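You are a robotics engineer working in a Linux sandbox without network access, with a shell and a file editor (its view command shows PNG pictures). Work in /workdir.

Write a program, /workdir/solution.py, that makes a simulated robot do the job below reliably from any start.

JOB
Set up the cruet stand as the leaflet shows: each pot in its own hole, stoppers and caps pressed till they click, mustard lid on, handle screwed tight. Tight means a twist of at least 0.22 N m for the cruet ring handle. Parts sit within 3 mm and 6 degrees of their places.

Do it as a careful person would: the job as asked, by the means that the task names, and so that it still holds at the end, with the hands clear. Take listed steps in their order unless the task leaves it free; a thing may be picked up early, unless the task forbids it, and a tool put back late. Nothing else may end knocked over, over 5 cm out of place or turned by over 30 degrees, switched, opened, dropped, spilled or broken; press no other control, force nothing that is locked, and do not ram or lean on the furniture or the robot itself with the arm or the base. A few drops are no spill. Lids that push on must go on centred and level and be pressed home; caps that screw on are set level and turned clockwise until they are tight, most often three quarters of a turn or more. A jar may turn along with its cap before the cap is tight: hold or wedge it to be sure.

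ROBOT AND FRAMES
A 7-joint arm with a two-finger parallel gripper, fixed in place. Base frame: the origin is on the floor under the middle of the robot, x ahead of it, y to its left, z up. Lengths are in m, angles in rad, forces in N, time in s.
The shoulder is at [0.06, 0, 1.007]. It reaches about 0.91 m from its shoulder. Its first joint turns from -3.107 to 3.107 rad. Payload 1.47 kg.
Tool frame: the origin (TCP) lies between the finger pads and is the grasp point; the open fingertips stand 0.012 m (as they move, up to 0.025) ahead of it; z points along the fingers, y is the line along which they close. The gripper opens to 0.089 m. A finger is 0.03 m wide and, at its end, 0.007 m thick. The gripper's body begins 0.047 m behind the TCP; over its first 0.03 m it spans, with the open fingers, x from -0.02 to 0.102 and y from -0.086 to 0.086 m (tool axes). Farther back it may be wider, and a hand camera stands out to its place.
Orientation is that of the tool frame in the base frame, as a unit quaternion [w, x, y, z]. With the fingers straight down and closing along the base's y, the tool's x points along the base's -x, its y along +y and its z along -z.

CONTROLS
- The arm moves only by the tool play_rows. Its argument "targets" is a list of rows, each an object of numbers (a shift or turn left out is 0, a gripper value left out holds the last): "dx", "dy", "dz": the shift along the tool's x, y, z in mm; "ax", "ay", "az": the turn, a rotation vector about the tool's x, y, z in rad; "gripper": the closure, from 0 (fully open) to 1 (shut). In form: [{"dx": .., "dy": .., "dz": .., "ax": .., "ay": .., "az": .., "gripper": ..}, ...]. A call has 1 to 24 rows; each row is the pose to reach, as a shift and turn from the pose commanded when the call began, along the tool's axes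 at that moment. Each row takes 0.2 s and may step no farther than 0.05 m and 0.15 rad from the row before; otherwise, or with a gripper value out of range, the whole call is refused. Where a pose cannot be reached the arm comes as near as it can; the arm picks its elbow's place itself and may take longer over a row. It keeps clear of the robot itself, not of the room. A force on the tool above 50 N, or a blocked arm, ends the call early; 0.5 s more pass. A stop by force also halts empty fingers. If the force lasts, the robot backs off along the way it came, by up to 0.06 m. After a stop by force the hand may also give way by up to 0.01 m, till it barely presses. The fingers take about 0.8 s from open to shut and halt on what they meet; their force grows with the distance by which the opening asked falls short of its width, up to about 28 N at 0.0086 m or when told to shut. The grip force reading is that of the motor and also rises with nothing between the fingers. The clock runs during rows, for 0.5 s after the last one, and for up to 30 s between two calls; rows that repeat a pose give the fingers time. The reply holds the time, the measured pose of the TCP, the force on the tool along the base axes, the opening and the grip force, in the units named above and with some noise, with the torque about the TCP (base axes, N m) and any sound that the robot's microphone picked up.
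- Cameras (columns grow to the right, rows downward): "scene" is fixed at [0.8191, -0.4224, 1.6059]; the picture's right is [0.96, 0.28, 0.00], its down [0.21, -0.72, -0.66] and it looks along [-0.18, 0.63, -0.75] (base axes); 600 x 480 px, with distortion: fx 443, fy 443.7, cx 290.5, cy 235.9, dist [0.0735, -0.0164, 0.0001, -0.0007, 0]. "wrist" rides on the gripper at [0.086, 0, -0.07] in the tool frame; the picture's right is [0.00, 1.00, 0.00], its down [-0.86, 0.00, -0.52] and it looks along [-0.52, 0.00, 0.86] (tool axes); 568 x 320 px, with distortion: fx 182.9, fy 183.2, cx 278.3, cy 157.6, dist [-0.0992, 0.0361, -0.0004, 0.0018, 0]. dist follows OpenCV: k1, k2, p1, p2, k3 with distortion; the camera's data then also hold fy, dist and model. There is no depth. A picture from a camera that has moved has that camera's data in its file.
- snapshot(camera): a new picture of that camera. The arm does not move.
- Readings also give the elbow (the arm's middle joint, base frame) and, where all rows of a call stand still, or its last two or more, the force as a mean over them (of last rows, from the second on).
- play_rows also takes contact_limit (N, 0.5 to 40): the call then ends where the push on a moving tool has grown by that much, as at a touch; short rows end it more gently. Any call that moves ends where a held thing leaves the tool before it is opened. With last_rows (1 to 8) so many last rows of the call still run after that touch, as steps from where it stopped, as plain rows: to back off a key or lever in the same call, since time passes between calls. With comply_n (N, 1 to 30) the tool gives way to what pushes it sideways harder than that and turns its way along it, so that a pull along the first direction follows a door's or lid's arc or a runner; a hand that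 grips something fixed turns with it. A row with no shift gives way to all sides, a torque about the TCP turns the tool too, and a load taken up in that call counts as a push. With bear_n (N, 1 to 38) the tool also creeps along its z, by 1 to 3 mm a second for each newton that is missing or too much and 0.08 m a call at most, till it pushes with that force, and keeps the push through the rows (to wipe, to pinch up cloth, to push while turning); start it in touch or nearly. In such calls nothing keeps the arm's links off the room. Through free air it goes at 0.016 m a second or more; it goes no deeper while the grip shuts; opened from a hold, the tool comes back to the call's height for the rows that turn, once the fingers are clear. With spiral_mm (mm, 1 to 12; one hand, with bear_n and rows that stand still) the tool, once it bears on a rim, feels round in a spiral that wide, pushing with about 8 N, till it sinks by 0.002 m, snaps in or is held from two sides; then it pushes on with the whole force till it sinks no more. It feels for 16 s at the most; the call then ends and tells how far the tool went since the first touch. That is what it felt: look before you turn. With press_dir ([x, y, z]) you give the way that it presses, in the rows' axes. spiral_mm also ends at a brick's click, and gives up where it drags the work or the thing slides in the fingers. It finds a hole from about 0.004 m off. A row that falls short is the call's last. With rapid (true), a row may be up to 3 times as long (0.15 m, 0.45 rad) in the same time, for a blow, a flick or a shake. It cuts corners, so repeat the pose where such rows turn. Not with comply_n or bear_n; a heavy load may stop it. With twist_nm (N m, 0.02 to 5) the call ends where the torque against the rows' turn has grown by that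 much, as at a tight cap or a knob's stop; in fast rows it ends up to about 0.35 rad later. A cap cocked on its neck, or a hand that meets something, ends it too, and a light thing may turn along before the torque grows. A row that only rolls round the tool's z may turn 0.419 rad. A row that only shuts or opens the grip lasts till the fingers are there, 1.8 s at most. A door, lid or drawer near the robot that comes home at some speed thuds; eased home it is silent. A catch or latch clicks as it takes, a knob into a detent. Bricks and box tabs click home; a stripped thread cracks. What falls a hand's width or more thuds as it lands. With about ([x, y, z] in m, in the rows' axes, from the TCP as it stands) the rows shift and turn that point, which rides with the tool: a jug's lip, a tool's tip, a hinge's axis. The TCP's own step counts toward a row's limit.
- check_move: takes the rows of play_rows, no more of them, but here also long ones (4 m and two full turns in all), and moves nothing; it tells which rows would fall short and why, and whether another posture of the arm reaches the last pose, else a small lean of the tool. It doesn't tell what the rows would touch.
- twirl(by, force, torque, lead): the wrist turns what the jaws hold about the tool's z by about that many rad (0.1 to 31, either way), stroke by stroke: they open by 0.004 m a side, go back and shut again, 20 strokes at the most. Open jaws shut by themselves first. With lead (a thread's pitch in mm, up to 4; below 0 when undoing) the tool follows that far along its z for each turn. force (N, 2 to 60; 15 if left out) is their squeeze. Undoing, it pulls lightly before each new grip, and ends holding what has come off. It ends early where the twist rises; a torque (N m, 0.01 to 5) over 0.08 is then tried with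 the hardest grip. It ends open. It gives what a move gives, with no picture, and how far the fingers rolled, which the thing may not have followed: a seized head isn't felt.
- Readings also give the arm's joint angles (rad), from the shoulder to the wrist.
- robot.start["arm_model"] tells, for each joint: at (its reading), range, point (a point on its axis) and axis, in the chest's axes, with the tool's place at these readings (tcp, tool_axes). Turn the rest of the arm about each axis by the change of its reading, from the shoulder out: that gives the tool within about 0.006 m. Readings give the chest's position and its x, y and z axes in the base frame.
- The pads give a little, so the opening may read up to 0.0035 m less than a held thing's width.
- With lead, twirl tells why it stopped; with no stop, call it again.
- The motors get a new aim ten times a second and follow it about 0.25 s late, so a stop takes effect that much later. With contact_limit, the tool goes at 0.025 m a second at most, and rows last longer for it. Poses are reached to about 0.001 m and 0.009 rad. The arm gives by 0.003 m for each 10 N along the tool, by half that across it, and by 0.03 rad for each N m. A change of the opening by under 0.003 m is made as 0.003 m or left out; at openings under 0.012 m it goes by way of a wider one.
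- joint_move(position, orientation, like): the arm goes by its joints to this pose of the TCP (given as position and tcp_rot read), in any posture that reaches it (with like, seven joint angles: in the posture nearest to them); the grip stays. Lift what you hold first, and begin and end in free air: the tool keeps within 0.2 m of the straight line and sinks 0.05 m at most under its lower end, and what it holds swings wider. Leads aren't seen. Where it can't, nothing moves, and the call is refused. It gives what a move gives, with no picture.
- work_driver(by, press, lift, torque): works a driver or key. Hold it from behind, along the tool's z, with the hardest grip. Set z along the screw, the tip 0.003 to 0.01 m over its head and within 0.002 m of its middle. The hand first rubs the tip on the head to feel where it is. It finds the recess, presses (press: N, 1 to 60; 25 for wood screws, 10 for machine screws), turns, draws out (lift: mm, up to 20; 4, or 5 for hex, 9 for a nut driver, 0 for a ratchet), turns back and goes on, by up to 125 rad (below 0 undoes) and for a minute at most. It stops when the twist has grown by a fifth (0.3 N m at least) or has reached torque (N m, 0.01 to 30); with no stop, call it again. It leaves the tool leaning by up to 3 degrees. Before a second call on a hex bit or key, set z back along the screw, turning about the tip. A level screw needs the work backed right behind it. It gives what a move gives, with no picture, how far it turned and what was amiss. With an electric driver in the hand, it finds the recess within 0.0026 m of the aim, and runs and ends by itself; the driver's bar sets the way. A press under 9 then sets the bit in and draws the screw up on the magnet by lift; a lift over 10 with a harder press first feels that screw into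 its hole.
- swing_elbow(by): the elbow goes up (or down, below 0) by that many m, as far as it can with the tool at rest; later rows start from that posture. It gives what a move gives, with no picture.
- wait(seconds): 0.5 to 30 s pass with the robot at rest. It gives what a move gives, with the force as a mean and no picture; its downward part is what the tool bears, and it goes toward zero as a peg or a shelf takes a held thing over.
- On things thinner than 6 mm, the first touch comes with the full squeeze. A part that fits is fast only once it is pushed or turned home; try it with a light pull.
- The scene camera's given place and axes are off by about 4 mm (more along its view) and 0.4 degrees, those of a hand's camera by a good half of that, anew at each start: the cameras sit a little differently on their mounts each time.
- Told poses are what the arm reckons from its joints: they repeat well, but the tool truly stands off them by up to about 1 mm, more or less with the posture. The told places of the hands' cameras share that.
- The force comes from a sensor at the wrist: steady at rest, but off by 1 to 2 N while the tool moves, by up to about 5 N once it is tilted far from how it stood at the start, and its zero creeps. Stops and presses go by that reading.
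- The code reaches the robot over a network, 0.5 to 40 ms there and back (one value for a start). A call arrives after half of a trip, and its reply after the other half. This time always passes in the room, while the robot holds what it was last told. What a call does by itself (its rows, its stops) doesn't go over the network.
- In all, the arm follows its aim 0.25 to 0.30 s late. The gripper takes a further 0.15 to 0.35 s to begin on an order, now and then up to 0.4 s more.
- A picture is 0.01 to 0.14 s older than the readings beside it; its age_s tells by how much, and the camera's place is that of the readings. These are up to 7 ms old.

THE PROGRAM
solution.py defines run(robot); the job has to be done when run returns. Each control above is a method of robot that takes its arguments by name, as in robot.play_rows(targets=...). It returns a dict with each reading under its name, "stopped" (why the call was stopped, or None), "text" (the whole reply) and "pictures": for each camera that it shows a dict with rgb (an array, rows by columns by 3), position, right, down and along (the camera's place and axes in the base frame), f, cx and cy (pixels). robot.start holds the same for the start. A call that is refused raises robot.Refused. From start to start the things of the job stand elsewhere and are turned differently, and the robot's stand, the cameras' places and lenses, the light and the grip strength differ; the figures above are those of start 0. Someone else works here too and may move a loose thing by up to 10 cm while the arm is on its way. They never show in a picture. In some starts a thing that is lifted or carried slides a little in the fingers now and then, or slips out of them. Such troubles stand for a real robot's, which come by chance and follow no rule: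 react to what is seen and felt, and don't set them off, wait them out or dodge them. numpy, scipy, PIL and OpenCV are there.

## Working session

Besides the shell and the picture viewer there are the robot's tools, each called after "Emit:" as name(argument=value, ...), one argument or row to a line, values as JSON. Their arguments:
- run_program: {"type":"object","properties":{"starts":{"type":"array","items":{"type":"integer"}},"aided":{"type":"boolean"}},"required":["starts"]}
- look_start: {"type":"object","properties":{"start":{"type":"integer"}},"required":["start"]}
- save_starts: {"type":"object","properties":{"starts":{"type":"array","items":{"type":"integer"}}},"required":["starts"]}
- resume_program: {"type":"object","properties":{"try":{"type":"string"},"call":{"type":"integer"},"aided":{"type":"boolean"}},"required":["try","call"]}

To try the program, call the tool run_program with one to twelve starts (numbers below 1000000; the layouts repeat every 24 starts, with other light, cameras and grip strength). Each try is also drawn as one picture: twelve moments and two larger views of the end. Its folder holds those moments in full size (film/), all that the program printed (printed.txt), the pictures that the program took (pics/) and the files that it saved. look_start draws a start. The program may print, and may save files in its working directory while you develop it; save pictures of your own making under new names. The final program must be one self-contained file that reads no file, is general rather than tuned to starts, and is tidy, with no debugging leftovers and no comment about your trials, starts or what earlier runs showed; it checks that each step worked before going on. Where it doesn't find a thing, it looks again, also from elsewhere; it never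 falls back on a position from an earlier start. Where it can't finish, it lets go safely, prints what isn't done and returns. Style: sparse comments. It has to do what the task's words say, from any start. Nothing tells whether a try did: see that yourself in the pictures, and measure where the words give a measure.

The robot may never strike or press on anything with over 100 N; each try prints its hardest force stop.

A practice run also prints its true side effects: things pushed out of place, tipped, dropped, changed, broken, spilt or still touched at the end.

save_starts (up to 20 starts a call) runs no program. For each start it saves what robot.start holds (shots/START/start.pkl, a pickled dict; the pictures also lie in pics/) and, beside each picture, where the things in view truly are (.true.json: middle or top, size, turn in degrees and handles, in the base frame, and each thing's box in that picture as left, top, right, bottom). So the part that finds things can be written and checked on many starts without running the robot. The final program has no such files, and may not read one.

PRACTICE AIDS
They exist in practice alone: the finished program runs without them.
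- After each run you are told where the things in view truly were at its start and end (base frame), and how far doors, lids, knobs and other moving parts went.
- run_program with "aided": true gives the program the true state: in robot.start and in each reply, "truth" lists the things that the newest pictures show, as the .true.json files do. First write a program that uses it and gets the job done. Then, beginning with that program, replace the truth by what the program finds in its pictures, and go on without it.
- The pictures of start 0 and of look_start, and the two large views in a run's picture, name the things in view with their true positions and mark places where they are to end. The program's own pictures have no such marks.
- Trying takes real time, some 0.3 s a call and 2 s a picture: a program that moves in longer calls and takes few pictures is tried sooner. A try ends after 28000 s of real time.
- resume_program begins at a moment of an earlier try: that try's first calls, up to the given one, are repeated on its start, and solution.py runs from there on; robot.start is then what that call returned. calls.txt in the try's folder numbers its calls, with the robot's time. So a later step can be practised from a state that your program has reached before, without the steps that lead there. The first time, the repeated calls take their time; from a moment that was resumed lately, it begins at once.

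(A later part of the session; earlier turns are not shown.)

```bash
cd /workdir; ps aux | grep -E "mk3|train" | grep -v grep; tail -n 20 /tmp/a.txt /tmp/b.txt; ls data | wc -l; wc -l dev/p*.py; free -m
```

```text
==> /tmp/a.txt <==
022_start48 140 [ 0.6 -0.3 -0.2] [-5.5  3.5  3.3] med 0.73 y0 -0.6 sd 0.4 sleeve/20 0.75 oil/90 0.92 vinegar/90 0.88 salt/90 0.75 cap/19 0.85 vinegar/90 0.90

==> /tmp/b.txt <==
numpy/_core/_methods.py:222: RuntimeWarning: Degrees of freedom <= 0 for slice
  ret = _var(a, axis=axis, dtype=dtype, out=out, ddof=ddof,
numpy/_core/_methods.py:180: RuntimeWarning: invalid value encountered in divide
  arrmean = um.true_divide(arrmean, div, out=arrmean,
numpy/_core/_methods.py:214: RuntimeWarning: invalid value encountered in scalar divide
  ret = ret.dtype.type(ret / rcount)
022_start63 69 [-1.5  1.6 -0.7] [-1.3  1.6 -0.1] med 0.32 y0 0.0 sd nan sleeve/90 0.11 gallery/4 0.95 stopper/92 0.49 handle/98 0.52
 22s
3447
  155 dev/p1_base.py
  171 dev/p2_shapes.py
  233 dev/p3_arm.py
  126 dev/p4_view.py
  276 dev/p5_fit.py
  238 dev/p6_eyes.py
  242 dev/p7_plan.py
  363 dev/p8_job.py
 1804 total
               total        used        free      shared  buff/cache   available
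Mem:            3984        1704        1870          13         663        2280
Swap:              0           0           0
```

```bash
cd /workdir/dev; cat p1_base.py p2_shapes.py
```

```text
"""Sets up the cruet stand: sleeve, gallery, pots, lid and caps, cruets, stoppers, ring handle."""
import base64
import contextlib
import io
import itertools
from dataclasses import dataclass
from functools import cache, cached_property

import cv2
import numpy as np
from scipy import ndimage
from scipy.spatial.transform import Rotation
from devlog import *  # DEV

MM = 1e-3
DEG = np.pi / 180
UP = np.array([0.0, 0.0, 1.0])
TABLE = 0.74
OPEN = 0.0888


class Trouble(Exception):
    """A step did not work out; it may be tried again."""


# ---------------------------------------------------------------- geometry

def dot(a, b):
    return np.einsum('...i,...i', a, b)


def norm(v):
    return np.sqrt(dot(v, v))


def unit(v):
    return np.asarray(v) / (norm(v)[..., None] + 1e-12)


def rot(vec):
    return Rotation.from_rotvec(vec).as_matrix()


def rotvec(R):
    return Rotation.from_matrix(R).as_rotvec()


def frame(R=np.eye(3), p=(0.0, 0.0, 0.0)):
    R, p = np.asarray(R), np.asarray(p)
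    T = np.zeros(np.broadcast_shapes(R.shape[:-2], p.shape[:-1]) + (4, 4))
    T[..., :3, :3], T[..., :3, 3], T[..., 3, 3] = R, p, 1
    return T


def inv(T):
    R = np.swapaxes(T[..., :3, :3], -1, -2)
    return frame(R, -(R @ T[..., :3, 3:])[..., 0])


def apply(T, points):
    """Points (n, 3) or (3,) through one pose, or (n, 3) through many."""
    shift = T[..., :3, 3] if T.ndim == 2 else T[..., None, :3, 3]
    return np.asarray(points) @ np.swapaxes(T[..., :3, :3], -1, -2) + shift


def shifted(T, by):
    return frame(p=by) @ T


def turn_z(angle):
    return frame(rot(np.multiply.outer(angle, UP)))


def heading(v):
    return np.arctan2(v[..., 1], v[..., 0])


def level(angle):
    return np.stack([np.cos(angle), np.sin(angle), 0 * angle], -1)


def angle_between(a, b):
    return np.arccos(np.clip(dot(unit(a), unit(b)), -1, 1))


def swing(a, b):
    """The smallest rotation that takes direction a to direction b."""
    n = np.cross(a, b)
    if norm(n) < 1e-9:
        n = np.cross(a, [0.6, 0.8, 0.1])
    return rot(unit(n) * angle_between(a, b))


def tool_rot(yaw, tilt=0.0):
    """Fingers down, the camera looking toward yaw; tilt swings the fingers that way."""
    return rot(np.multiply.outer(yaw, UP)) @ rot(np.multiply.outer(tilt, [0, -1, 0])) @ np.diag([-1.0, 1.0, -1.0])


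def grid(*axes):
    """Every combination of the values, one array for each axis."""
    return [values.ravel() for values in np.meshgrid(*axes, indexing='ij')]


def short_of(value, enough):
    return np.maximum(0, 1 - value / enough)


# ---------------------------------------------------------------- shapes, as signed distances

def beyond(a, b):
    """The signed distance to where both distances, at right angles to each other, are negative."""
    return np.sqrt(np.maximum(a, 0) ** 2 + np.maximum(b, 0) ** 2) + np.minimum(np.maximum(a, b), 0)


def off_axis(p, x=0.0, y=0.0):
    return np.sqrt((p[..., 0] - x * MM) ** 2 + (p[..., 1] - y * MM) ** 2)


def box(p, centre, half, corner=0.0):
    x, y, z = (np.abs(p[..., i] - centre[i] * MM) - half[i] * MM for i in range(3))
    return beyond(beyond(x + corner * MM, y + corner * MM) - corner * MM, z)


def slope(shape, p, step=0.3 * MM):
    d = shape(p[..., None, :] + step * np.vstack([np.eye(3), -np.eye(3)]))
    return (d[..., :3] - d[..., 3:]) / (2 * step)


class Turned:
    """A solid of revolution about z, from its outline (radius, height) in mm."""
    STEP, RIM = 0.25, 30.0

    def __init__(self, outline):
        line = np.array(outline, float)
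        self.outline = line * MM
        r = np.arange(0, line[:, 0].max() + self.RIM, self.STEP)
        z = np.arange(-self.RIM, line[-1, 1] + self.RIM, self.STEP)
        p = np.stack(np.meshgrid(r, z, indexing='ij'), -1)
        line = np.vstack([[0, line[0, 1]], line, [0, line[-1, 1]]])
        d = np.full(p.shape[:2], np.inf)
        for a, b in zip(line, line[1:]):
            t = np.clip((p - a) @ (b - a) / ((b - a) @ (b - a) + 1e-12), 0, 1)
            d = np.minimum(d, norm(p - a - t[..., None] * (b - a)))
        inside = p[..., 0] < np.interp(z, line[1:-1, 1], line[1:-1, 0], left=-1, right=-1)
        self.table = (np.where(inside, -d, d) * MM).astype(np.float32)

    def __call__(self, p):
        u = off_axis(p) / (self.STEP * MM)
        v = (p[..., 2] / MM + self.RIM) / self.STEP
        rows, cols = self.table.shape
        uc, vc = np.minimum(u, rows - 1.001), np.clip(v, 0, cols - 1.001)
        i, j = uc.astype(np.intp), vc.astype(np.intp)
        a, b, t, k = uc - i, vc - j, self.table.ravel(), i * cols + j
        d = (t[k] * (1 - b) + t[k + 1] * b) * (1 - a) + (t[k + cols] * (1 - b) + t[k + cols + 1] * b) * a
        return d + np.sqrt((u - uc) ** 2 + (v - vc) ** 2) * self.STEP * MM
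from p1_base import *  # DEV


SHAKER = Turned([(14.5, 0), (16.5, 2), (16.5, 56), (13.3, 56.1), (13.3, 62.5), (12, 64)])
CRUET = Turned([(21, 0), (23.5, 3), (23.5, 68), (21, 74), (12.5, 85), (10.7, 90), (10.7, 107), (12.5, 109),
                (12.5, 114)])
STEM = Turned([(12.5, 0), (12.5, 23), (5.8, 31), (5.8, 75), (3, 78)])
STUD = Turned([(6, 77), (4, 79), (4, 93), (1, 98)])
TURNED = {
    'sleeve': Turned([(14, 0), (14, 28)]),
    'mustard': Turned([(17.5, 0), (20, 3), (20, 54)]),
    'salt': SHAKER, 'pepper': SHAKER, 'oil': CRUET, 'vinegar': CRUET,
    'lid': Turned([(14, 0), (16, 2), (16, 6), (20, 6.1), (20, 9), (5.5, 12), (5, 16), (7.8, 20), (7.8, 24), (4, 28)]),
    'cap': Turned([(17, 0), (17, 13), (12.5, 17), (5, 18)]),
    'stopper': Turned([(5.7, 0), (7, 3), (7, 11), (11.8, 11.1), (11.8, 23.5), (10, 26.5), (6, 28)]),
}
RING_HEIGHT, RING_RADIUS, RING_WIRE = 98.5 * MM, 22 * MM, 4 * MM
# Where each pot goes, in mm on the foot (y toward the cruets), and the radii of its pad and hole.
SEATS = {'mustard': (0, -38.7, 18, 21), 'pepper': (66, -36, 14.7, 17.5), 'salt': (-66, -36, 14.7, 17.5),
         'vinegar': (58, 30, 21.5, 24.5), 'oil': (-58, 30, 21.5, 24.5)}
FOOT_TOP = 22 * MM


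def handle_shape(p):
    wire = np.hypot(np.hypot(p[..., 0], p[..., 2] - RING_HEIGHT) - RING_RADIUS, p[..., 1]) - RING_WIRE
    return np.minimum(STEM(p), wire)


def gallery_shape(p):
    plate = box(p, (0, -1, 3), (93.7, 64.2, 3))
    for x, y, _, hole in SEATS.values():
        plate = np.maximum(plate, hole * MM - off_axis(p, x, y))
    return np.minimum(plate, box(p, (0, 0, 15), (13, 13, 15)))


def foot_shape(p):
    return np.minimum(np.minimum(box(p, (0, 0, 11), (99.3, 69.3, 11), 13.5), box(p, (0, 0, 39), (6, 6, 38))), STUD(p))


def rack_shape(p):
    return np.minimum(box(p, (0, 0, 4), (135, 140, 4)), box(p, (0, 15, 11), (50, 14, 11)))


def rails_shape(p):
    rails = box(np.concatenate([np.abs(p[..., :1]), p[..., 1:]], -1), (28, 60, 8), (3.5, 60, 8))
    return np.minimum(np.minimum(box(p, (0, 0, 4), (135, 140, 4)), rails), box(p, (-85, -85, 10), (4, 4, 10), 4))


def leaflet_shape(p):
    return box((p - [0, 0, 0.1325]) @ rot([54.2 * DEG, 0, 0]), (0, 0, 0), (210, 162, 2))


@dataclass
class Kind:
    shape: object
    height: float
    radius: float
    marks: tuple = ()  # mouths, pads and fixtures as discs: x, y, z, radius (mm), and the way they face

    @property
    def bound(self):
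        return np.hypot(self.height / 2, self.radius)

    @cached_property
    def corners(self):
        return np.transpose(grid(*zip(self.skin.min(0), self.skin.max(0))))

    @cached_property
    def skin(self):
        """Points on the surface, about 6 mm apart."""
        across, along = np.arange(-self.radius, self.radius + 0.006, 0.006), np.arange(0, self.height + 0.006, 0.006)
        p = np.stack(np.meshgrid(across, across, along), -1).reshape(-1, 3)
        p = p[np.abs(self.shape(p)) < 0.0035]
        for _ in range(2):
            p = p - self.shape(p)[:, None] * unit(slope(self.shape, p))
        return p


ENDS = {'sleeve': [(0, 0, 28, 9, 1), (0, 0, 0, 9, -1)], 'mustard': [(0, 0, 54, 16.5, 1)], 'lid': [(0, 0, 22, 7.8, 1)],
        'cap': [(0, 0, 17.3, 9, 1), (0, 0, 0, 14, -1)], 'stopper': [(0, 0, 27, 9, 1), (0, 0, 0, 5.7, -1)],
        'salt': [(0, 0, 64, 10.3, 1)], 'pepper': [(0, 0, 64, 10.3, 1)],
        'oil': [(0, 0, 114, 7.3, 1)], 'vinegar': [(0, 0, 114, 7.3, 1)]}
KINDS = {name: Kind(s, s.outline[-1, 1], s.outline[:, 0].max(), ENDS.get(name, ())) for name, s in TURNED.items()}
KINDS.update(
    handle=Kind(handle_shape, 0.125, 0.0265), gallery=Kind(gallery_shape, 0.03, 0.115),
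    foot=Kind(foot_shape, 0.098, 0.122, [(x, y, 22, pad, 1) for x, y, pad, _ in SEATS.values()]),
    rack=Kind(rack_shape, 0.022, 0.192, [(x, 15, 22, 14, 1) for x in (-36, -12, 12, 36)]),
    rails=Kind(rails_shape, 0.02, 0.195, [(-85, -85, 17, 5, 1)] + [(x, y, 15, 4, 1) for x in (-28, 28) for y in range(4, 120, 8)]),
    leaflet=Kind(leaflet_shape, 0.265, 0.232))
BOARDS = ('rack', 'rails')
CLASSES = ('board', 'leaflet', 'foot', 'gallery', 'sleeve', 'mustard', 'lid', 'salt', 'pepper', 'cap', 'oil', 'vinegar',
           'stopper', 'handle', 'mark')


@dataclass(eq=False)
class Thing:
    kind: str
    T: np.ndarray
    placed: bool = False

    @property
    def label(self):
        return 'board' if self.kind in BOARDS else self.kind

    @property
    def axis(self):
        return self.T[:3, 2]

    @property
    def middle(self):
        return self.at(KINDS[self.kind].height / 2)

    def at(self, height):
        return self.T[:3, 3] + height * self.axis

    def skin(self, most):
        points = KINDS[self.kind].skin
        return apply(self.T, points[np.linspace(0, len(points) - 1, min(most, len(points))).astype(int)])

    def distance(self, points):
        return KINDS[self.kind].shape((points - self.T[:3, 3]) @ self.T[:3, :3])


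def clearance(balls, things, most=0.03, floor=TABLE):
    """The least gap between each set of balls (..., n, 4) and the floor or the things."""
    flat = balls.reshape(-1, 4)
    *centres, r = np.ascontiguousarray(flat.T)
    low, high = np.array(centres) - r, np.array(centres) + r
    gap, lowest, highest = np.minimum(low[2] - floor, most), low.min(1), high.max(1)
    for thing in things:
        corners = apply(thing.T, KINDS[thing.kind].corners)
        start, end = corners.min(0) - most, corners.max(0) + most
        if (lowest < end).all() and (highest > start).all():
            near = np.flatnonzero(((low < end[:, None]) & (high > start[:, None])).all(0))
            gap[near] = np.minimum(gap[near], thing.distance(flat[near, :3]) - r[near])
    return gap.reshape(balls.shape[:-1]).min(-1)


def as_balls(points, radius=0.0):
    return np.concatenate([points, np.full(points.shape[:-1] + (1,), radius)], -1)


def floor_under(point, things):
    column = np.array([(*point[:2], z) for z in np.arange(TABLE, max(point[2], TABLE + MM), 0.5 * MM)])
    return column[clearance(as_balls(column[:, None]), things) < 0.1 * MM, 2].max()


def moved(T, balls):
    p = apply(T, balls[:, :3])
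    return np.concatenate([p, np.broadcast_to(balls[:, 3:], p.shape[:-1] + (1,))], -1)


# ---------------------------------------------------------------- the hand

def tip_depth(width):
    return np.sqrt(0.055 ** 2 - (width / 2 - 0.009) ** 2) - 0.0299


def hand_balls(width):
    """The hand as balls (x, y, z, radius) in the tool frame; the pads are points."""
    w, t = width / 2 / MM, tip_depth(width) / MM
    pads = [(x, w + y, t - z, 0) for x in (-15, -7.5, 0, 7.5, 15) for y in (0, 7) for z in (0, 7, 14, 22, 30, 38)]
    links = [(x, w + 10, t - z, 4) for x in (-8, 0, 8) for z in (11, 19, 28, 37)]
    links += [(x, w + 11, t - 46, 9) for x in (-8, 8)] + [(x, (w + 31) / 2 + 2, (t - 122) / 2 + 8, 8) for x in (-8, 8)]
    links += [(0, w + 19, t - 54, 12), (0, w + 27, t - 63, 13), (0, w + 34, t - 76, 16)]
    links += [(x, y, -58, 14) for x in (-9, 9) for y in (0, 14, 28, 42)]
    links += [(x, y, -82, 22) for x in (-12, 12) for y in (0, 18, 36)]
    links += [(x, y, -115, 30) for x in (-11, 11) for y in (0, 24)] + [(0, 55, -145, 20)]
    links += [(-43, 6, -92, 20), (-43, 6, -115, 20), (90, 4, -80, 24), (68, 0, -105, 14), (50, 0, -122, 14)]
    links += [(0, 0, z, 48) for z in (-175, -210, -245, -280)]
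    return np.unique(np.vstack([pads + links, np.multiply(pads + links, (1, -1, 1, 1))]), axis=0) * MM
```

```bash
cd /workdir/dev; cat p7_plan.py
```

```text
from p6_eyes import *  # DEV


# ---------------------------------------------------------------- choosing grips

QUARTERS = (0, 90, 180, 270)
# Where a part may be gripped: half its width there, the heights from and to (mm), and the turns about its axis.
BANDS = {
    'sleeve': [(14, 0, 28, (0,))], 'mustard': [(20, 3, 54, (0,))], 'cap': [(17, 0, 13, (0,))],
    'salt': [(16.5, 2, 56, (0,))], 'pepper': [(16.5, 2, 56, (0,))],
    'oil': [(23.5, 3, 68, (0,))], 'vinegar': [(23.5, 3, 68, (0,))],
    'lid': [(7.8, 19, 25, (0,)), (20, 6, 9, (0,))], 'stopper': [(11.8, 11, 23.5, (0,))],
    'handle': [(5.8, 32, 70, (70, 90, 110, 250, 270, 290)), (4, 108, 123, (0, 180))],
    'gallery': [(13, 6, 30, QUARTERS)], 'foot': [(6, 22, 77, QUARTERS)],
}
# The tilts at which a part stays put on the table, besides upright.
RESTS = {'gallery': (), 'handle': (97,), 'lid': (130,)}
TURNS = turn_z(np.arange(24) * 15 * DEG)
HOVER = 0.06
GAP = 1.5 * MM


@dataclass
class Grips:
    holds: np.ndarray  # the part's pose in the tool frame
    cost: np.ndarray
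    width: float


@dataclass
class Way:
    """How the hand gets to a part, or away from it."""
    T: np.ndarray
    hold: np.ndarray
    width: float
    opening: float
    away: np.ndarray
    q: np.ndarray

    @property
    def pose(self):
        return self.T @ self.hold


def own_gap(kind, holds, balls):
    return KINDS[kind].shape(apply(inv(holds), balls[:, :3])) - balls[:, 3]


@cache
def grips_on(kind, band):
    """Grips with the part's axis between the pads, at any lean and place on them."""
    half, low, high = np.multiply(band[:3], MM)
    tip, inset = tip_depth(2 * half), min(0.008, (high - low) / 2)
    lean, turn, height, x, depth = grid(np.arange(-170, 181, 10) * DEG, np.multiply(band[3], DEG),
                                        np.linspace(low + inset, high - inset, 1 + int((high - low) / 0.018)),
                                        np.arange(-12, 13, 6) * MM, np.array([2.5, 4.5, 7, 10, 13, 18]) * MM)
    R = rot(np.outer(np.pi - lean, [0, 1, 0])) @ rot(np.outer(turn, UP))
    holds = frame(R, np.c_[x, 0 * x, tip - depth] - R[:, :, 2] * height[:, None])
    heights = np.linspace(low, high, 30)
    line = apply(holds, np.outer(heights, UP))
    inside = np.minimum(0.015 - np.abs(line[..., 0]), 0.019 - np.abs(line[..., 2] - tip + 0.019))
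    touching = inside > MM
    chord = touching.mean(1) * (high - low)
    lever = np.abs(touching @ heights / np.maximum(touching.sum(1), 1) - KINDS[kind].height / 2)
    cost = 1.5 * short_of(chord, min(high - low, 0.026)) + 4 * short_of(inside.max(1), 0.012) ** 2 + lever / 0.06
    hand = hand_balls(2 * half)
    gaps = own_gap(kind, holds, hand)
    good = (chord > min(0.45 * (high - low), 0.01)) & (gaps > np.where(hand[:, 3] > 0, GAP, -0.4 * MM)).all(1)
    return Grips(holds[good], cost[good], 2 * half)


def alike(kind, T):
    """The poses in which the part looks the same."""
    poses = T @ TURNS if kind in TURNED else T[None]
    return np.concatenate([poses, about_middle(kind, poses, FLIP)]) if kind == 'sleeve' else poses


class Stance:
    """The ways to have the hand on a part in one of some poses; each is checked only when it comes into question."""

    def __init__(self, arm, part, grips, poses, rise, care=1.0):
        self.chain, self.kind, self.grips, self.poses, self.rise = arm.chain, part.kind, grips, poses, rise
        others = [thing for thing in arm.things if thing is not part]
        self.fixed = [thing for thing in others if thing.label in ('board', 'foot', 'gallery')]
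        self.loose = [thing for thing in others if thing not in self.fixed]
        T = poses[None, :, :3].astype(np.float32) @ inv(grips.holds)[:, None].astype(np.float32)
        tilt, stretch = angle_between(T[..., 2], -UP), norm(T[..., 3] - 0.272 * T[..., 2] - self.chain.shoulder)
        hand = hand_balls(grips.width + 0.009)
        hand = hand[(hand[:, 3] > 0.015) | (hand[:, 2] == hand[:, 2].max())].astype(np.float32)
        possible = (tilt < 100 * DEG) & (stretch < 0.725)
        up = T[possible][:, 2]
        possible[possible] = up[:, 3] + (up[:, :3] @ hand[:, :3].T - hand[:, 3]).min(1) > TABLE + GAP
        cost = care * (tilt / (50 * DEG)) ** 2 + 0.5 * np.maximum(-T[..., 2, 0], 0) + 8 * np.maximum(stretch - 0.66, 0)
        self.cost = np.where(possible, cost + 0.6, np.inf)
        self.unchecked, self.ways = possible, {}

    def tightness(self, T, balls, shifts):
        """A cost for how closely the balls pass things when the tool is shifted so."""
        balls = moved(T, balls)[:, None] + as_balls(shifts)[..., None, :]
        fixed = clearance(balls, self.fixed, 0.006).min(1)
        loose = clearance(balls, self.loose, 0.012, 0).min(1)
        return np.where(np.minimum(fixed, loose) > GAP, short_of(fixed, 0.005) + 3 * short_of(loose, 0.012) ** 2, np.inf)

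    def check(self, rows, cols):
        expected, width = self.cost[rows, cols] - 0.6, self.grips.width
        self.unchecked[rows, cols], self.cost[rows, cols] = False, np.inf
        holds = self.grips.holds[rows]
        T = self.poses[cols] @ inv(holds)
        ok = np.isfinite(self.tightness(T, hand_balls(width + 0.009), np.zeros((1, 3))))
        if not ok.any():
            return
        q, reached = self.chain.postures(T[ok])
        reached &= self.chain.inverse(shifted(T[ok], UP * self.rise), q, 6)[1]
        reached &= clearance(self.chain.balls(q)[0], self.fixed + self.loose) > 0.01
        ok[ok] = reached
        if not ok.any():
            return
        rows, cols, expected, holds, T, q = rows[ok], cols[ok], expected[ok], holds[ok], T[ok], q[reached]
        carrying = self.tightness(T, hand_balls(width), np.outer(np.linspace(0, self.rise, 6), UP))
        closing = T[:, :3, 1]
        for away in (unit(UP - closing * closing[:, 2:]), -T[:, :3, 2]):
            shifts = away[:, None] * np.array([0, 0.15, 0.35, 0.65, 1])[:, None] * HOVER
            reached = self.chain.inverse(shifted(T, away * HOVER), q, 6)[1]
            for opening in (min(width + 0.02, OPEN), width + 0.009):
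                hand = hand_balls(opening)
                gap = own_gap(self.kind, inv(shifted(T[:, None], shifts)) @ self.poses[cols, None], hand).min((1, 2))
                cost = expected + np.maximum(carrying, self.tightness(T, hand, shifts)) + short_of(gap, 0.008)
                for i in np.flatnonzero(reached & (gap > GAP) & (cost < self.cost[rows, cols] - 1e-3)):
                    self.cost[rows[i], cols[i]] = cost[i]
                    self.ways[rows[i], cols[i]] = Way(T[i], holds[i], width, opening, away[i], q[i])


def cheapest(*stances, most=np.inf):
    """The cost of the best grip that serves all the stances, and its way for each; no ways if there is none."""
    while True:
        total = stances[0].grips.cost + sum(stance.cost.min(1) for stance in stances)
        row = total.argmin()
        if not total[row] < most:
            return np.inf, []
        unsure = [stance for stance in stances if stance.unchecked[row, stance.cost[row].argmin()]]
        if not unsure:
            return total[row], [stance.ways[row, stance.cost[row].argmin()] for stance in stances]
        stance = unsure[0]
        rows, cols = np.nonzero(stance.unchecked & (total < most)[:, None])
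        first = np.argsort(total[rows] + stance.cost[rows, cols] - stance.cost.min(1)[rows])[:80]
        stance.check(rows[first], cols[first])


def free_spots(things, part, shoulder):
    """Flat places for the part between the things on the table, the best first."""
    cell, size = 0.01, 300
    corner = shoulder[:2] - cell * size / 2
    height, within = np.full((size, size), TABLE), np.zeros((size, size), np.uint8)
    others = [thing for thing in things if thing is not part]
    for thing in others:
        skin = apply(thing.T, KINDS[thing.kind].skin)
        np.maximum.at(height, tuple(((skin[:, :2] - corner) / cell).astype(int).T), skin[:, 2])
    cv2.fillConvexPoly(within, cv2.convexHull(cv2.findNonZero(np.uint8(height > TABLE + 0.004))), 1)
    room = ndimage.distance_transform_edt(height < TABLE + 0.011) * cell - KINDS[part.kind].bound
    span = 2 * int(np.ceil(KINDS[part.kind].bound / cell)) + 1
    flat = ndimage.maximum_filter(height, span) - ndimage.minimum_filter(height, span) < 0.003
    points = np.dstack([corner + cell * (np.moveaxis(np.indices((size, size)), 0, -1) + 0.5), height])
    inland = ndimage.distance_transform_edt(within) * cell
    score = np.minimum(room, 0.08) + np.minimum(inland, 0.07) - 0.25 * np.abs(norm((points - shoulder)[..., :2]) - 0.52)
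    score -= 0.05 * norm(points - part.middle)
    score[~flat | (room < 0.015) | (inland < 0.03)] = -np.inf
    spots = []
    while len(spots) < 5 and np.isfinite(score.max()):
        spots.append(points[np.unravel_index(score.argmax(), score.shape)])
        score[norm(points - spots[-1]) < 0.05] = -np.inf
    return spots


def rests(kind, spot, shoulder, tilts=None):
    """For each way that the part can rest on the spot, the poses that amount to it."""
    inward = heading(shoulder - spot)
    for tilt in (0, *RESTS.get(kind, (90,))) if tilts is None else tilts:
        for turn in (0,) if tilt in (0, 180) else (0, 60, -60, 120, -120, 180):
            R = rot(UP * (inward + (turn + 90) * DEG)) @ rot([tilt * DEG, 0, 0])
            origin = -R[:, 2] * KINDS[kind].height / 2 * [1, 1, 0] - UP * (KINDS[kind].skin @ R[2]).min()
            T = frame(R, spot + origin)
            if tilt in (0, 180):
                yield T @ TURNS
            else:
                yield T @ turn_z(np.array([0, np.pi])) if kind == 'handle' else alike(kind, T)


class Planner:
    """Finds how to take a part to its seat: at once, or by way of a spot where it is taken anew."""

    def __init__(self, arm):
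        self.arm = arm

    def stances(self, part, poses, rise=0.05, care=1.0):
        return [Stance(self.arm, part, grips_on(part.kind, band), poses, rise, care) for band in BANDS[part.kind]]

    @staticmethod
    def leg(picks, places, most):
        options = [(cheapest(*pair, most=most - 2 * i), 2 * i) for i, pair in enumerate(zip(picks, places))]
        return min(((cost + extra, ways) for (cost, ways), extra in options), key=lambda option: option[0])

    def rests(self, part, tilts=None):
        for spot in free_spots(self.arm.things, part, self.arm.chain.shoulder):
            yield list(rests(part.kind, spot, self.arm.chain.shoulder, tilts))

    def plan(self, part, seats, rise, care):
        """The way to pick the part, and the poses to take it to."""
        picks, places = self.stances(part, alike(part.kind, part.T)), self.stances(part, seats, rise, care)
        cost, ways = self.leg(picks, places, 14)
        best = (cost, ways[0], seats) if ways else (20, None, None)
        aside = None
        for options in self.rests(part) if cost > 6 else ():
            for poses in options:
                between = self.stances(part, poses)
                first, ways = self.leg(picks, between, best[0] - 3)
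                if ways:
                    aside = aside or (ways[0], poses)
                    again = self.stances(part, alike(part.kind, ways[1].pose))
                    total = first + self.leg(again, places, best[0] - first - 1)[0] + 1
                    best = (total, ways[0], poses) if total < best[0] else best
            if best[1]:
                break
        log('  plan %s direct %.1f best %.1f' % (part.kind, cost, best[0]), 'staged' if best[2] is not seats else '')  # DEV
        if not best[1] and not aside:
            raise Trouble(f'the {part.kind} cannot be gripped where it is')
        return best[1:] if best[1] else aside

    def aside(self, part):
        """The same to get the part out of the way."""
        picks = self.stances(part, alike(part.kind, part.T))
        for options in self.rests(part):
            for poses in options:
                ways = self.leg(picks, self.stances(part, poses), 14)[1]
                if ways:
                    return ways[0], poses
        raise Trouble(f'the {part.kind} cannot be taken out of the way')

    def placing(self, poses, rise=0.05, care=1.0):
        """The way to put the held part in one of the poses, if there is one."""
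        grips = Grips(self.arm.hold[None], np.zeros(1), self.arm.width + MM)
        ways = cheapest(Stance(self.arm, self.arm.held, grips, poses, rise, care))[1]
        return ways[0] if ways else None
```

```bash
cd /workdir/dev; cat p8_job.py
```

```text
from p7_plan import *  # DEV


# ---------------------------------------------------------------- the job

@dataclass
class Step:
    kind: str
    host: str
    seat: tuple  # in mm on the host
    entry: float  # how far above the seat the part may first touch
    press: float = 0.0  # how far above the seat it may stay till it is pressed or screwed down
    part: Thing = None
    tight: bool = False

    def __str__(self):
        return f'the {self.kind} on the {self.host}'


def leaflet_steps():
    def pots(*kinds):
        return [Step(kind, 'gallery', (*SEATS[kind][:2], -28), 0.034) for kind in kinds]

    return [Step('sleeve', 'foot', (0, 0, 22), 0.076), Step('gallery', 'foot', (0, 0, 50), 0.048),
            *pots('mustard', 'pepper', 'salt'), Step('lid', 'mustard', (0, 0, 47), 0.007, 0.002),
            *[Step('cap', host, (0, 0, 56), 0.008, 0.006) for host in ('pepper', 'salt')], *pots('vinegar', 'oil'),
            *[Step('stopper', host, (0, 0, 103), 0.011, 0.004) for host in ('vinegar', 'oil')],
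            Step('handle', 'gallery', (0, 0, 30), 0.018, 0.006)]


TIGHT = 0.42  # N m, well above what is asked and well below what the thread bears
FARTHEST = 0.678  # from the shoulder, where the hand can still stand upright over the ring


def fingertip_grips(kind):
    """Poses with the shut fingertips just over the part's top."""
    lean = np.arange(-30, 31, 10) * DEG
    R = rot(np.outer(np.pi - lean, [0, 1, 0]))
    touch = np.c_[-0.015 * np.sign(lean), 0 * lean, np.full(len(lean), tip_depth(0))]
    return Grips(frame(R, touch - R[:, :, 2] * (KINDS[kind].height + 0.006)), np.abs(lean), 0.0)


class Job:
    def __init__(self, robot):
        self.things, self.steps = [], leaflet_steps()
        self.arm = Arm(robot, self.things)
        self.eyes, self.planner = Eyes(self.arm), Planner(self.arm)

    def run(self):
        self.persist(self.eyes.survey, 3)
        for step in self.steps:
            log('=========', step)  # DEV
            self.persist(lambda: self.complete(step), 8)
        self.withdraw()

    def persist(self, action, attempts):
        for left in reversed(range(attempts)):
            try:
                return action()
            except Trouble as trouble:
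                log('TROUBLE', trouble)  # DEV
                self.get_clear()
                if not left:
                    raise

    def get_clear(self):
        """Lets go of whatever is not being carried, and lifts the hand."""
        with contextlib.suppress(Trouble):
            if not self.arm.held and self.arm.squeezing:
                self.arm.grip(self.arm.width + 0.012)
            self.arm.nudge(UP * 0.05, contact_limit=15)

    def withdraw(self):
        if self.arm.held:
            self.set_down()
        self.eyes.glance(self.eyes.stand.middle, 0.42)

    def host(self, step):
        return self.eyes.named(step.host)[0]

    def seat(self, step):
        return self.host(step).T @ frame(p=np.multiply(step.seat, MM))

    def seats(self, step):
        return self.seat(step)[None] if step.kind == 'gallery' else self.seat(step) @ TURNS

    def choose(self, step):
        loose = [thing for thing in self.eyes.named(step.kind) if not thing.placed]
        if not loose:
            loose = [self.eyes.search(step.kind, self.eyes.stand.middle, self.things)]
            self.things += loose
        return loose[0]

    def complete(self, step):
        """Works on the step till a look shows that it is done."""
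        part = step.part = step.part or self.choose(step)
        for _ in range(7):
            if self.arm.held:
                self.set_down()
            self.bring_in_reach()
            views = self.eyes.examine(part, seat=self.seat(step)[:3, 3])
            if not self.eyes.notice(views, part):
                continue
            if norm(part.T[:3, 3] - self.seat(step)[:3, 3]) < 0.03 and not self.eyes.follow_stand(views):
                self.eyes.examine_stand()
                continue
            off, tilt = part.T[:3, 3] - self.seat(step)[:3, 3], angle_between(part.axis, UP)
            tilt = min(tilt, np.pi - tilt) if part.kind == 'sleeve' else tilt
            off += (part.middle - UP * KINDS[part.kind].height / 2 - part.T[:3, 3]) * (part.kind == 'sleeve')
            log('  off seat', off / MM, 'tilt %.0f' % (tilt / DEG))  # DEV
            home = norm(off) < 3 * MM and tilt < 6 * DEG
            if home and (step.tight or not step.press):
                part.T, part.placed = standing(part, 1, self.seat(step)[2, 3]).T, True
                log_things(self.eyes, 'done')  # DEV
                return
            if step.press and norm(off[:2]) < 4 * MM and off[2] < step.press + 3 * MM and tilt < 15 * DEG:
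                step.tight = self.screw(part) if part.kind == 'handle' else self.press(step)
            elif self.in_the_way(step):
                self.move_aside(self.in_the_way(step)[0])
            else:
                self.move(step, views)
        raise Trouble(f'{step} does not stay in place')

    def in_the_way(self, step):
        path = np.vstack([Thing(step.kind, shifted(self.seat(step), UP * height)).skin(600)
                          for height in np.linspace(0, step.entry + 0.02, 6)])
        return [thing for thing in self.things if thing.kind in PARTS and not thing.placed and thing is not step.part
                and thing.distance(path).min() < 3 * MM]

    def move_aside(self, thing):
        views = self.eyes.examine(thing)
        way, poses = self.planner.aside(thing)
        self.pick(thing, way, views)
        self.set_down(poses)

    def move(self, step, views):
        seats, step.tight = self.seats(step), False
        way, poses = self.planner.plan(step.part, seats, step.entry + 0.04, 2 if step.press else 1)
        self.pick(step.part, way, views)
        if poses is seats:
            self.insert(step)
        else:
            self.set_down(poses)

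    def hover(self, way):
        arm = self.arm
        if way.opening < arm.width:
            arm.grip(way.opening)
        T = shifted(way.T, way.away * HOVER)
        arm.travel(T, arm.chain.inverse(T[None], way.q)[0][0])
        if way.opening > arm.width + 2 * MM:
            arm.grip(way.opening)

    def grasp(self, part, way, views):
        arm, before = self.arm, part.T
        log_way('grasp', way)  # DEV
        self.hover(way)
        self.eyes.confirm(part, views)
        part.T = part.T @ inv(before) @ way.pose
        T = part.T @ inv(way.hold)
        try:
            arm.line(shifted(T, way.away * 0.6 * HOVER))
            arm.line(shifted(T, way.away * 2 * MM), 0.005, contact_limit=5)
            if norm((arm.T - T)[:3, 3]) > 5 * MM:
                raise Trouble(f'the hand met something at the {part.kind}')
            arm.reach(T, contact_limit=5)
            arm.grip(0)
            if abs(arm.width + MM - way.width) > 3.5 * MM:
                raise Trouble(f'the fingers missed the {part.kind}')
        except Trouble:
            arm.grip(way.opening)
            arm.line(shifted(T, way.away * HOVER))
            raise

    def pick(self, part, way, views):
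        arm = self.arm
        self.grasp(part, way, views)
        hold = inv(arm.T) @ part.T
        hold[:3, :3] = swing(hold[:3, 2], hold[:3, 2] * [1, 0, 1]) @ hold[:3, :3]
        hold[1, 3] = 0
        if part.kind == 'gallery':
            hold[:3, :3] = swing(way.hold[:3, 2], hold[:3, 2]) @ way.hold[:3, :3]
        arm.held, arm.hold = part, hold
        log_held(self.eyes)  # DEV
        arm.nudge(UP * 0.05, step=0.012)
        self.eyes.look()

    def carry(self, way, rise):
        T = shifted(way.T, UP * rise)
        self.arm.travel(T, self.arm.chain.inverse(T[None], way.q)[0][0])

    def release(self, way):
        arm = self.arm
        arm.held = None
        arm.grip(way.opening)
        arm.nudge(way.away * HOVER, step=0.012)

    def set_down(self, poses=None):
        """Puts the held part on the table, in one of the poses if it can be."""
        arm, part = self.arm, self.arm.held
        options = itertools.chain([] if poses is None else [[poses]], self.planner.rests(part),
                                  self.planner.rests(part, (180,)))
        options = [poses for group in options for poses in group]
        for drop, poses in itertools.product((0, 0.003, 0.007, 0.015), options):
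            way = self.planner.placing(shifted(poses, UP * drop))
            if way:
                break
        else:
            raise Trouble(f'there is no place to put the {part.kind} down')
        log_way('set down', way)  # DEV
        self.carry(way, 0.05)
        arm.reach(shifted(way.T, UP * 0.012), 2 * MM)
        arm.line(shifted(way.T, -UP * MM), 0.002, contact_limit=3)
        self.release(way)

    def aim(self, step, way, views):
        """The tool's pose with the part in its seat, by a new look at both; none if they are not as planned."""
        views.append(self.eyes.look())
        host = self.host(step)
        if not self.eyes.follow_stand(views):
            self.arm.nudge(UP * 0.04)
            self.eyes.examine_stand()
            return None
        if host.kind in TURNED:
            before = host.T  # DEV
            refine(host, views, self.eyes.others(host), LEVEL * [0.03, 0.03, 1, 1, 1, 0.01])
            log('  host moved', (host.T - before)[:3, 3] / MM, log_error(host))  # DEV
        seat = self.seat(step)
        T = (seat if step.kind == 'gallery' else frame(way.pose[:3, :3], seat[:3, 3])) @ inv(self.arm.hold)
        change = inv(way.T) @ T
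        return T if norm(change[:3, 3]) + 0.05 * norm(rotvec(change[:3, :3])) < 5 * MM else None

    def insert(self, step):
        arm = self.arm
        for _ in range(4):
            way = self.planner.placing(self.seats(step), step.entry + 0.04, 2 if step.press else 1)
            if not way:
                break
            log_way('insert', way)  # DEV
            self.carry(way, step.entry + 0.04)
            views = []
            for above in (0.008, 0.003):
                T = self.aim(step, way, views)
                if T is None:
                    break
                arm.reach(shifted(T, UP * (step.entry + above)), 0.5 * MM)
            else:
                if self.lower(step, T):
                    return self.release(way)
                arm.line(shifted(T, UP * (step.entry + 0.04)), 0.01)
        raise Trouble(f'{step} does not go in')

    def lower(self, step, T):
        """Lowers the held part into its seat, feeling for the way if it stops short."""
        arm = self.arm
        log_held(self.eyes)  # DEV
        zero = arm.force
        for force, feel in ((5, False), (10, False), (5, True), (5, True)):
            if feel:
                arm.call('play_rows', targets=[{}] * 3, bear_n=8, spiral_mm=4, press_dir=(-UP @ arm.T[:3, :3]).tolist())
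            arm.ease(zero)
            arm.nudge(UP * (T[2, 3] - arm.T[2, 3] - 2 * MM), step=0.003, contact_limit=force, comply_n=2.5)
            left = arm.T[2, 3] - T[2, 3]
            log('  lowered', force, feel, 'left', (arm.T - T)[:3, 3] / MM, arm.force - zero)  # DEV
            if left < (step.press + 1.5 * MM if step.press else 6 * MM):
                break
        else:
            return False
        if step.kind == 'lid':
            step.tight = arm.push(15, zero, max(left, 0) + 3 * MM) or arm.T[2, 3] < T[2, 3] + 1.5 * MM
        elif step.kind in ('cap', 'stopper'):
            step.tight = arm.push(30, zero, max(left, 0) + 3 * MM)
        arm.ease(zero)
        return True

    def press(self, step):
        """Presses the part home with the shut fingertips."""
        arm, part = self.arm, step.part
        top = standing(part, 1, part.middle[2] - KINDS[part.kind].height / 2)
        ways = cheapest(Stance(arm, part, fingertip_grips(part.kind), top.T @ TURNS, 0.02))[1]
        if not ways:
            raise Trouble(f'{step} cannot be reached to press it')
        log_way('press', ways[0])  # DEV
        arm.grip(0)
        self.carry(ways[0], 0.03)
        self.eyes.confirm(part, [])
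        arm.reach(ways[0].T)
        zero = arm.force
        arm.nudge(-UP * 0.012, step=0.002, contact_limit=4)
        arm.push(45, zero, step.press + 3 * MM)
        arm.ease(zero)
        arm.nudge(UP * 0.04)
        return True

    def screw(self, handle):
        """Turns the ring, half a turn at a time, till it is tight."""
        arm = self.arm
        T = frame(tool_rot(heading(handle.T[:3, 0])), handle.at(0.11))
        (q,), _ = arm.chain.postures(T[None])
        windows = np.array([0, -0.6, 0.6, -1.2, 1.2])[:, None] + np.linspace(-np.pi / 2, np.pi / 2, 13)
        postures = np.c_[np.tile(q[:6], (windows.size, 1)), windows.ravel()]
        links, tools = arm.chain.balls(postures)
        gaps = clearance(np.concatenate([moved(tools, hand_balls(0.075)), links], 1), self.eyes.others(handle), 0.015)
        first, *_, last = windows[gaps.reshape(windows.shape).min(1).argmax()]
        q[6] = first + (q[6] - first) % np.pi
        T = arm.chain.forward(q[None])[0][0]
        self.grasp(handle, Way(T, inv(T) @ handle.T, 2 * RING_WIRE, 0.04, UP, q), [])
        zero, turned, gently, firm = arm.twist(), 0.0, 0, 0
        while firm < 2 and turned < 14 * np.pi:
            if arm.q[6] > last + (0.4 if gently else -0.1):
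                arm.grip(0.075)
                arm.roll(-np.pi, 0.39)
                arm.grip(0)
            before = arm.q[6]
            if gently:
                arm.roll(0.04, 0.02)
                twist = arm.twist() - zero
                firm, gently = firm + (twist > TIGHT), gently - (twist < 0.12)
                log('  twist %.2f' % twist)  # DEV
            elif arm.roll(last - before, 0.2, twist_nm=0.15)['stopped']:
                gently = 8
            turned += arm.q[6] - before
        log('  turned %.2f' % (turned / 2 / np.pi))  # DEV
        arm.grip(0.04)
        arm.nudge(UP * 0.05)
        return firm >= 2

    def bring_in_reach(self):
        """Slides the stand nearer if the ring could not be turned where it stands."""
        arm, stand = self.arm, self.eyes.stand
        if norm((stand.middle - arm.chain.shoulder)[:2]) < FARTHEST:
            return
        views = self.eyes.examine_stand()
        foot, loose = self.eyes.named('foot')[0], [thing for thing in self.things if not thing.placed]
        length, way = grid(np.arange(0.005, 0.13, 0.005), np.arange(-60, 61, 15) * DEG)
        shifts = length[:, None] * level(heading(arm.chain.shoulder - stand.middle) + way)
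        shifts = shifts[norm((stand.middle + shifts - arm.chain.shoulder)[:, :2]) < FARTHEST - 0.008][:40]
        path = foot.skin(1500) + shifts[:, None, None] * np.array([0.4, 0.7, 1])[:, None, None]
        gaps = clearance(as_balls(path), loose, 0.006, 0).min(1)
        ways = cheapest(self.planner.stances(stand, stand.T[None], 0.01)[0])[1]
        if not len(shifts) or gaps.max() < MM or not ways:
            return
        self.grasp(stand, ways[0], views)
        before = arm.T
        arm.nudge(shifts[gaps.argmax()], step=0.005, contact_limit=25)
        self.eyes.move_stand(shifted(stand.T, (arm.T - before)[:3, 3] * [1, 1, 0]))
        self.release(ways[0])
        self.eyes.examine_stand()


def run(robot):
    job = Job(robot)
    dev_start(job)  # DEV
    try:
        job.run()
        print('The cruet stand is set up.')
    except Trouble as trouble:
        with contextlib.suppress(Trouble):
            job.withdraw()
        left = [str(step) for step in job.steps if not (step.part and step.part.placed)]
        print(f'Stopped because {trouble}. Not done: {", ".join(left)}.')
    finally:  # DEV
        dev_end(job)  # DEV
```

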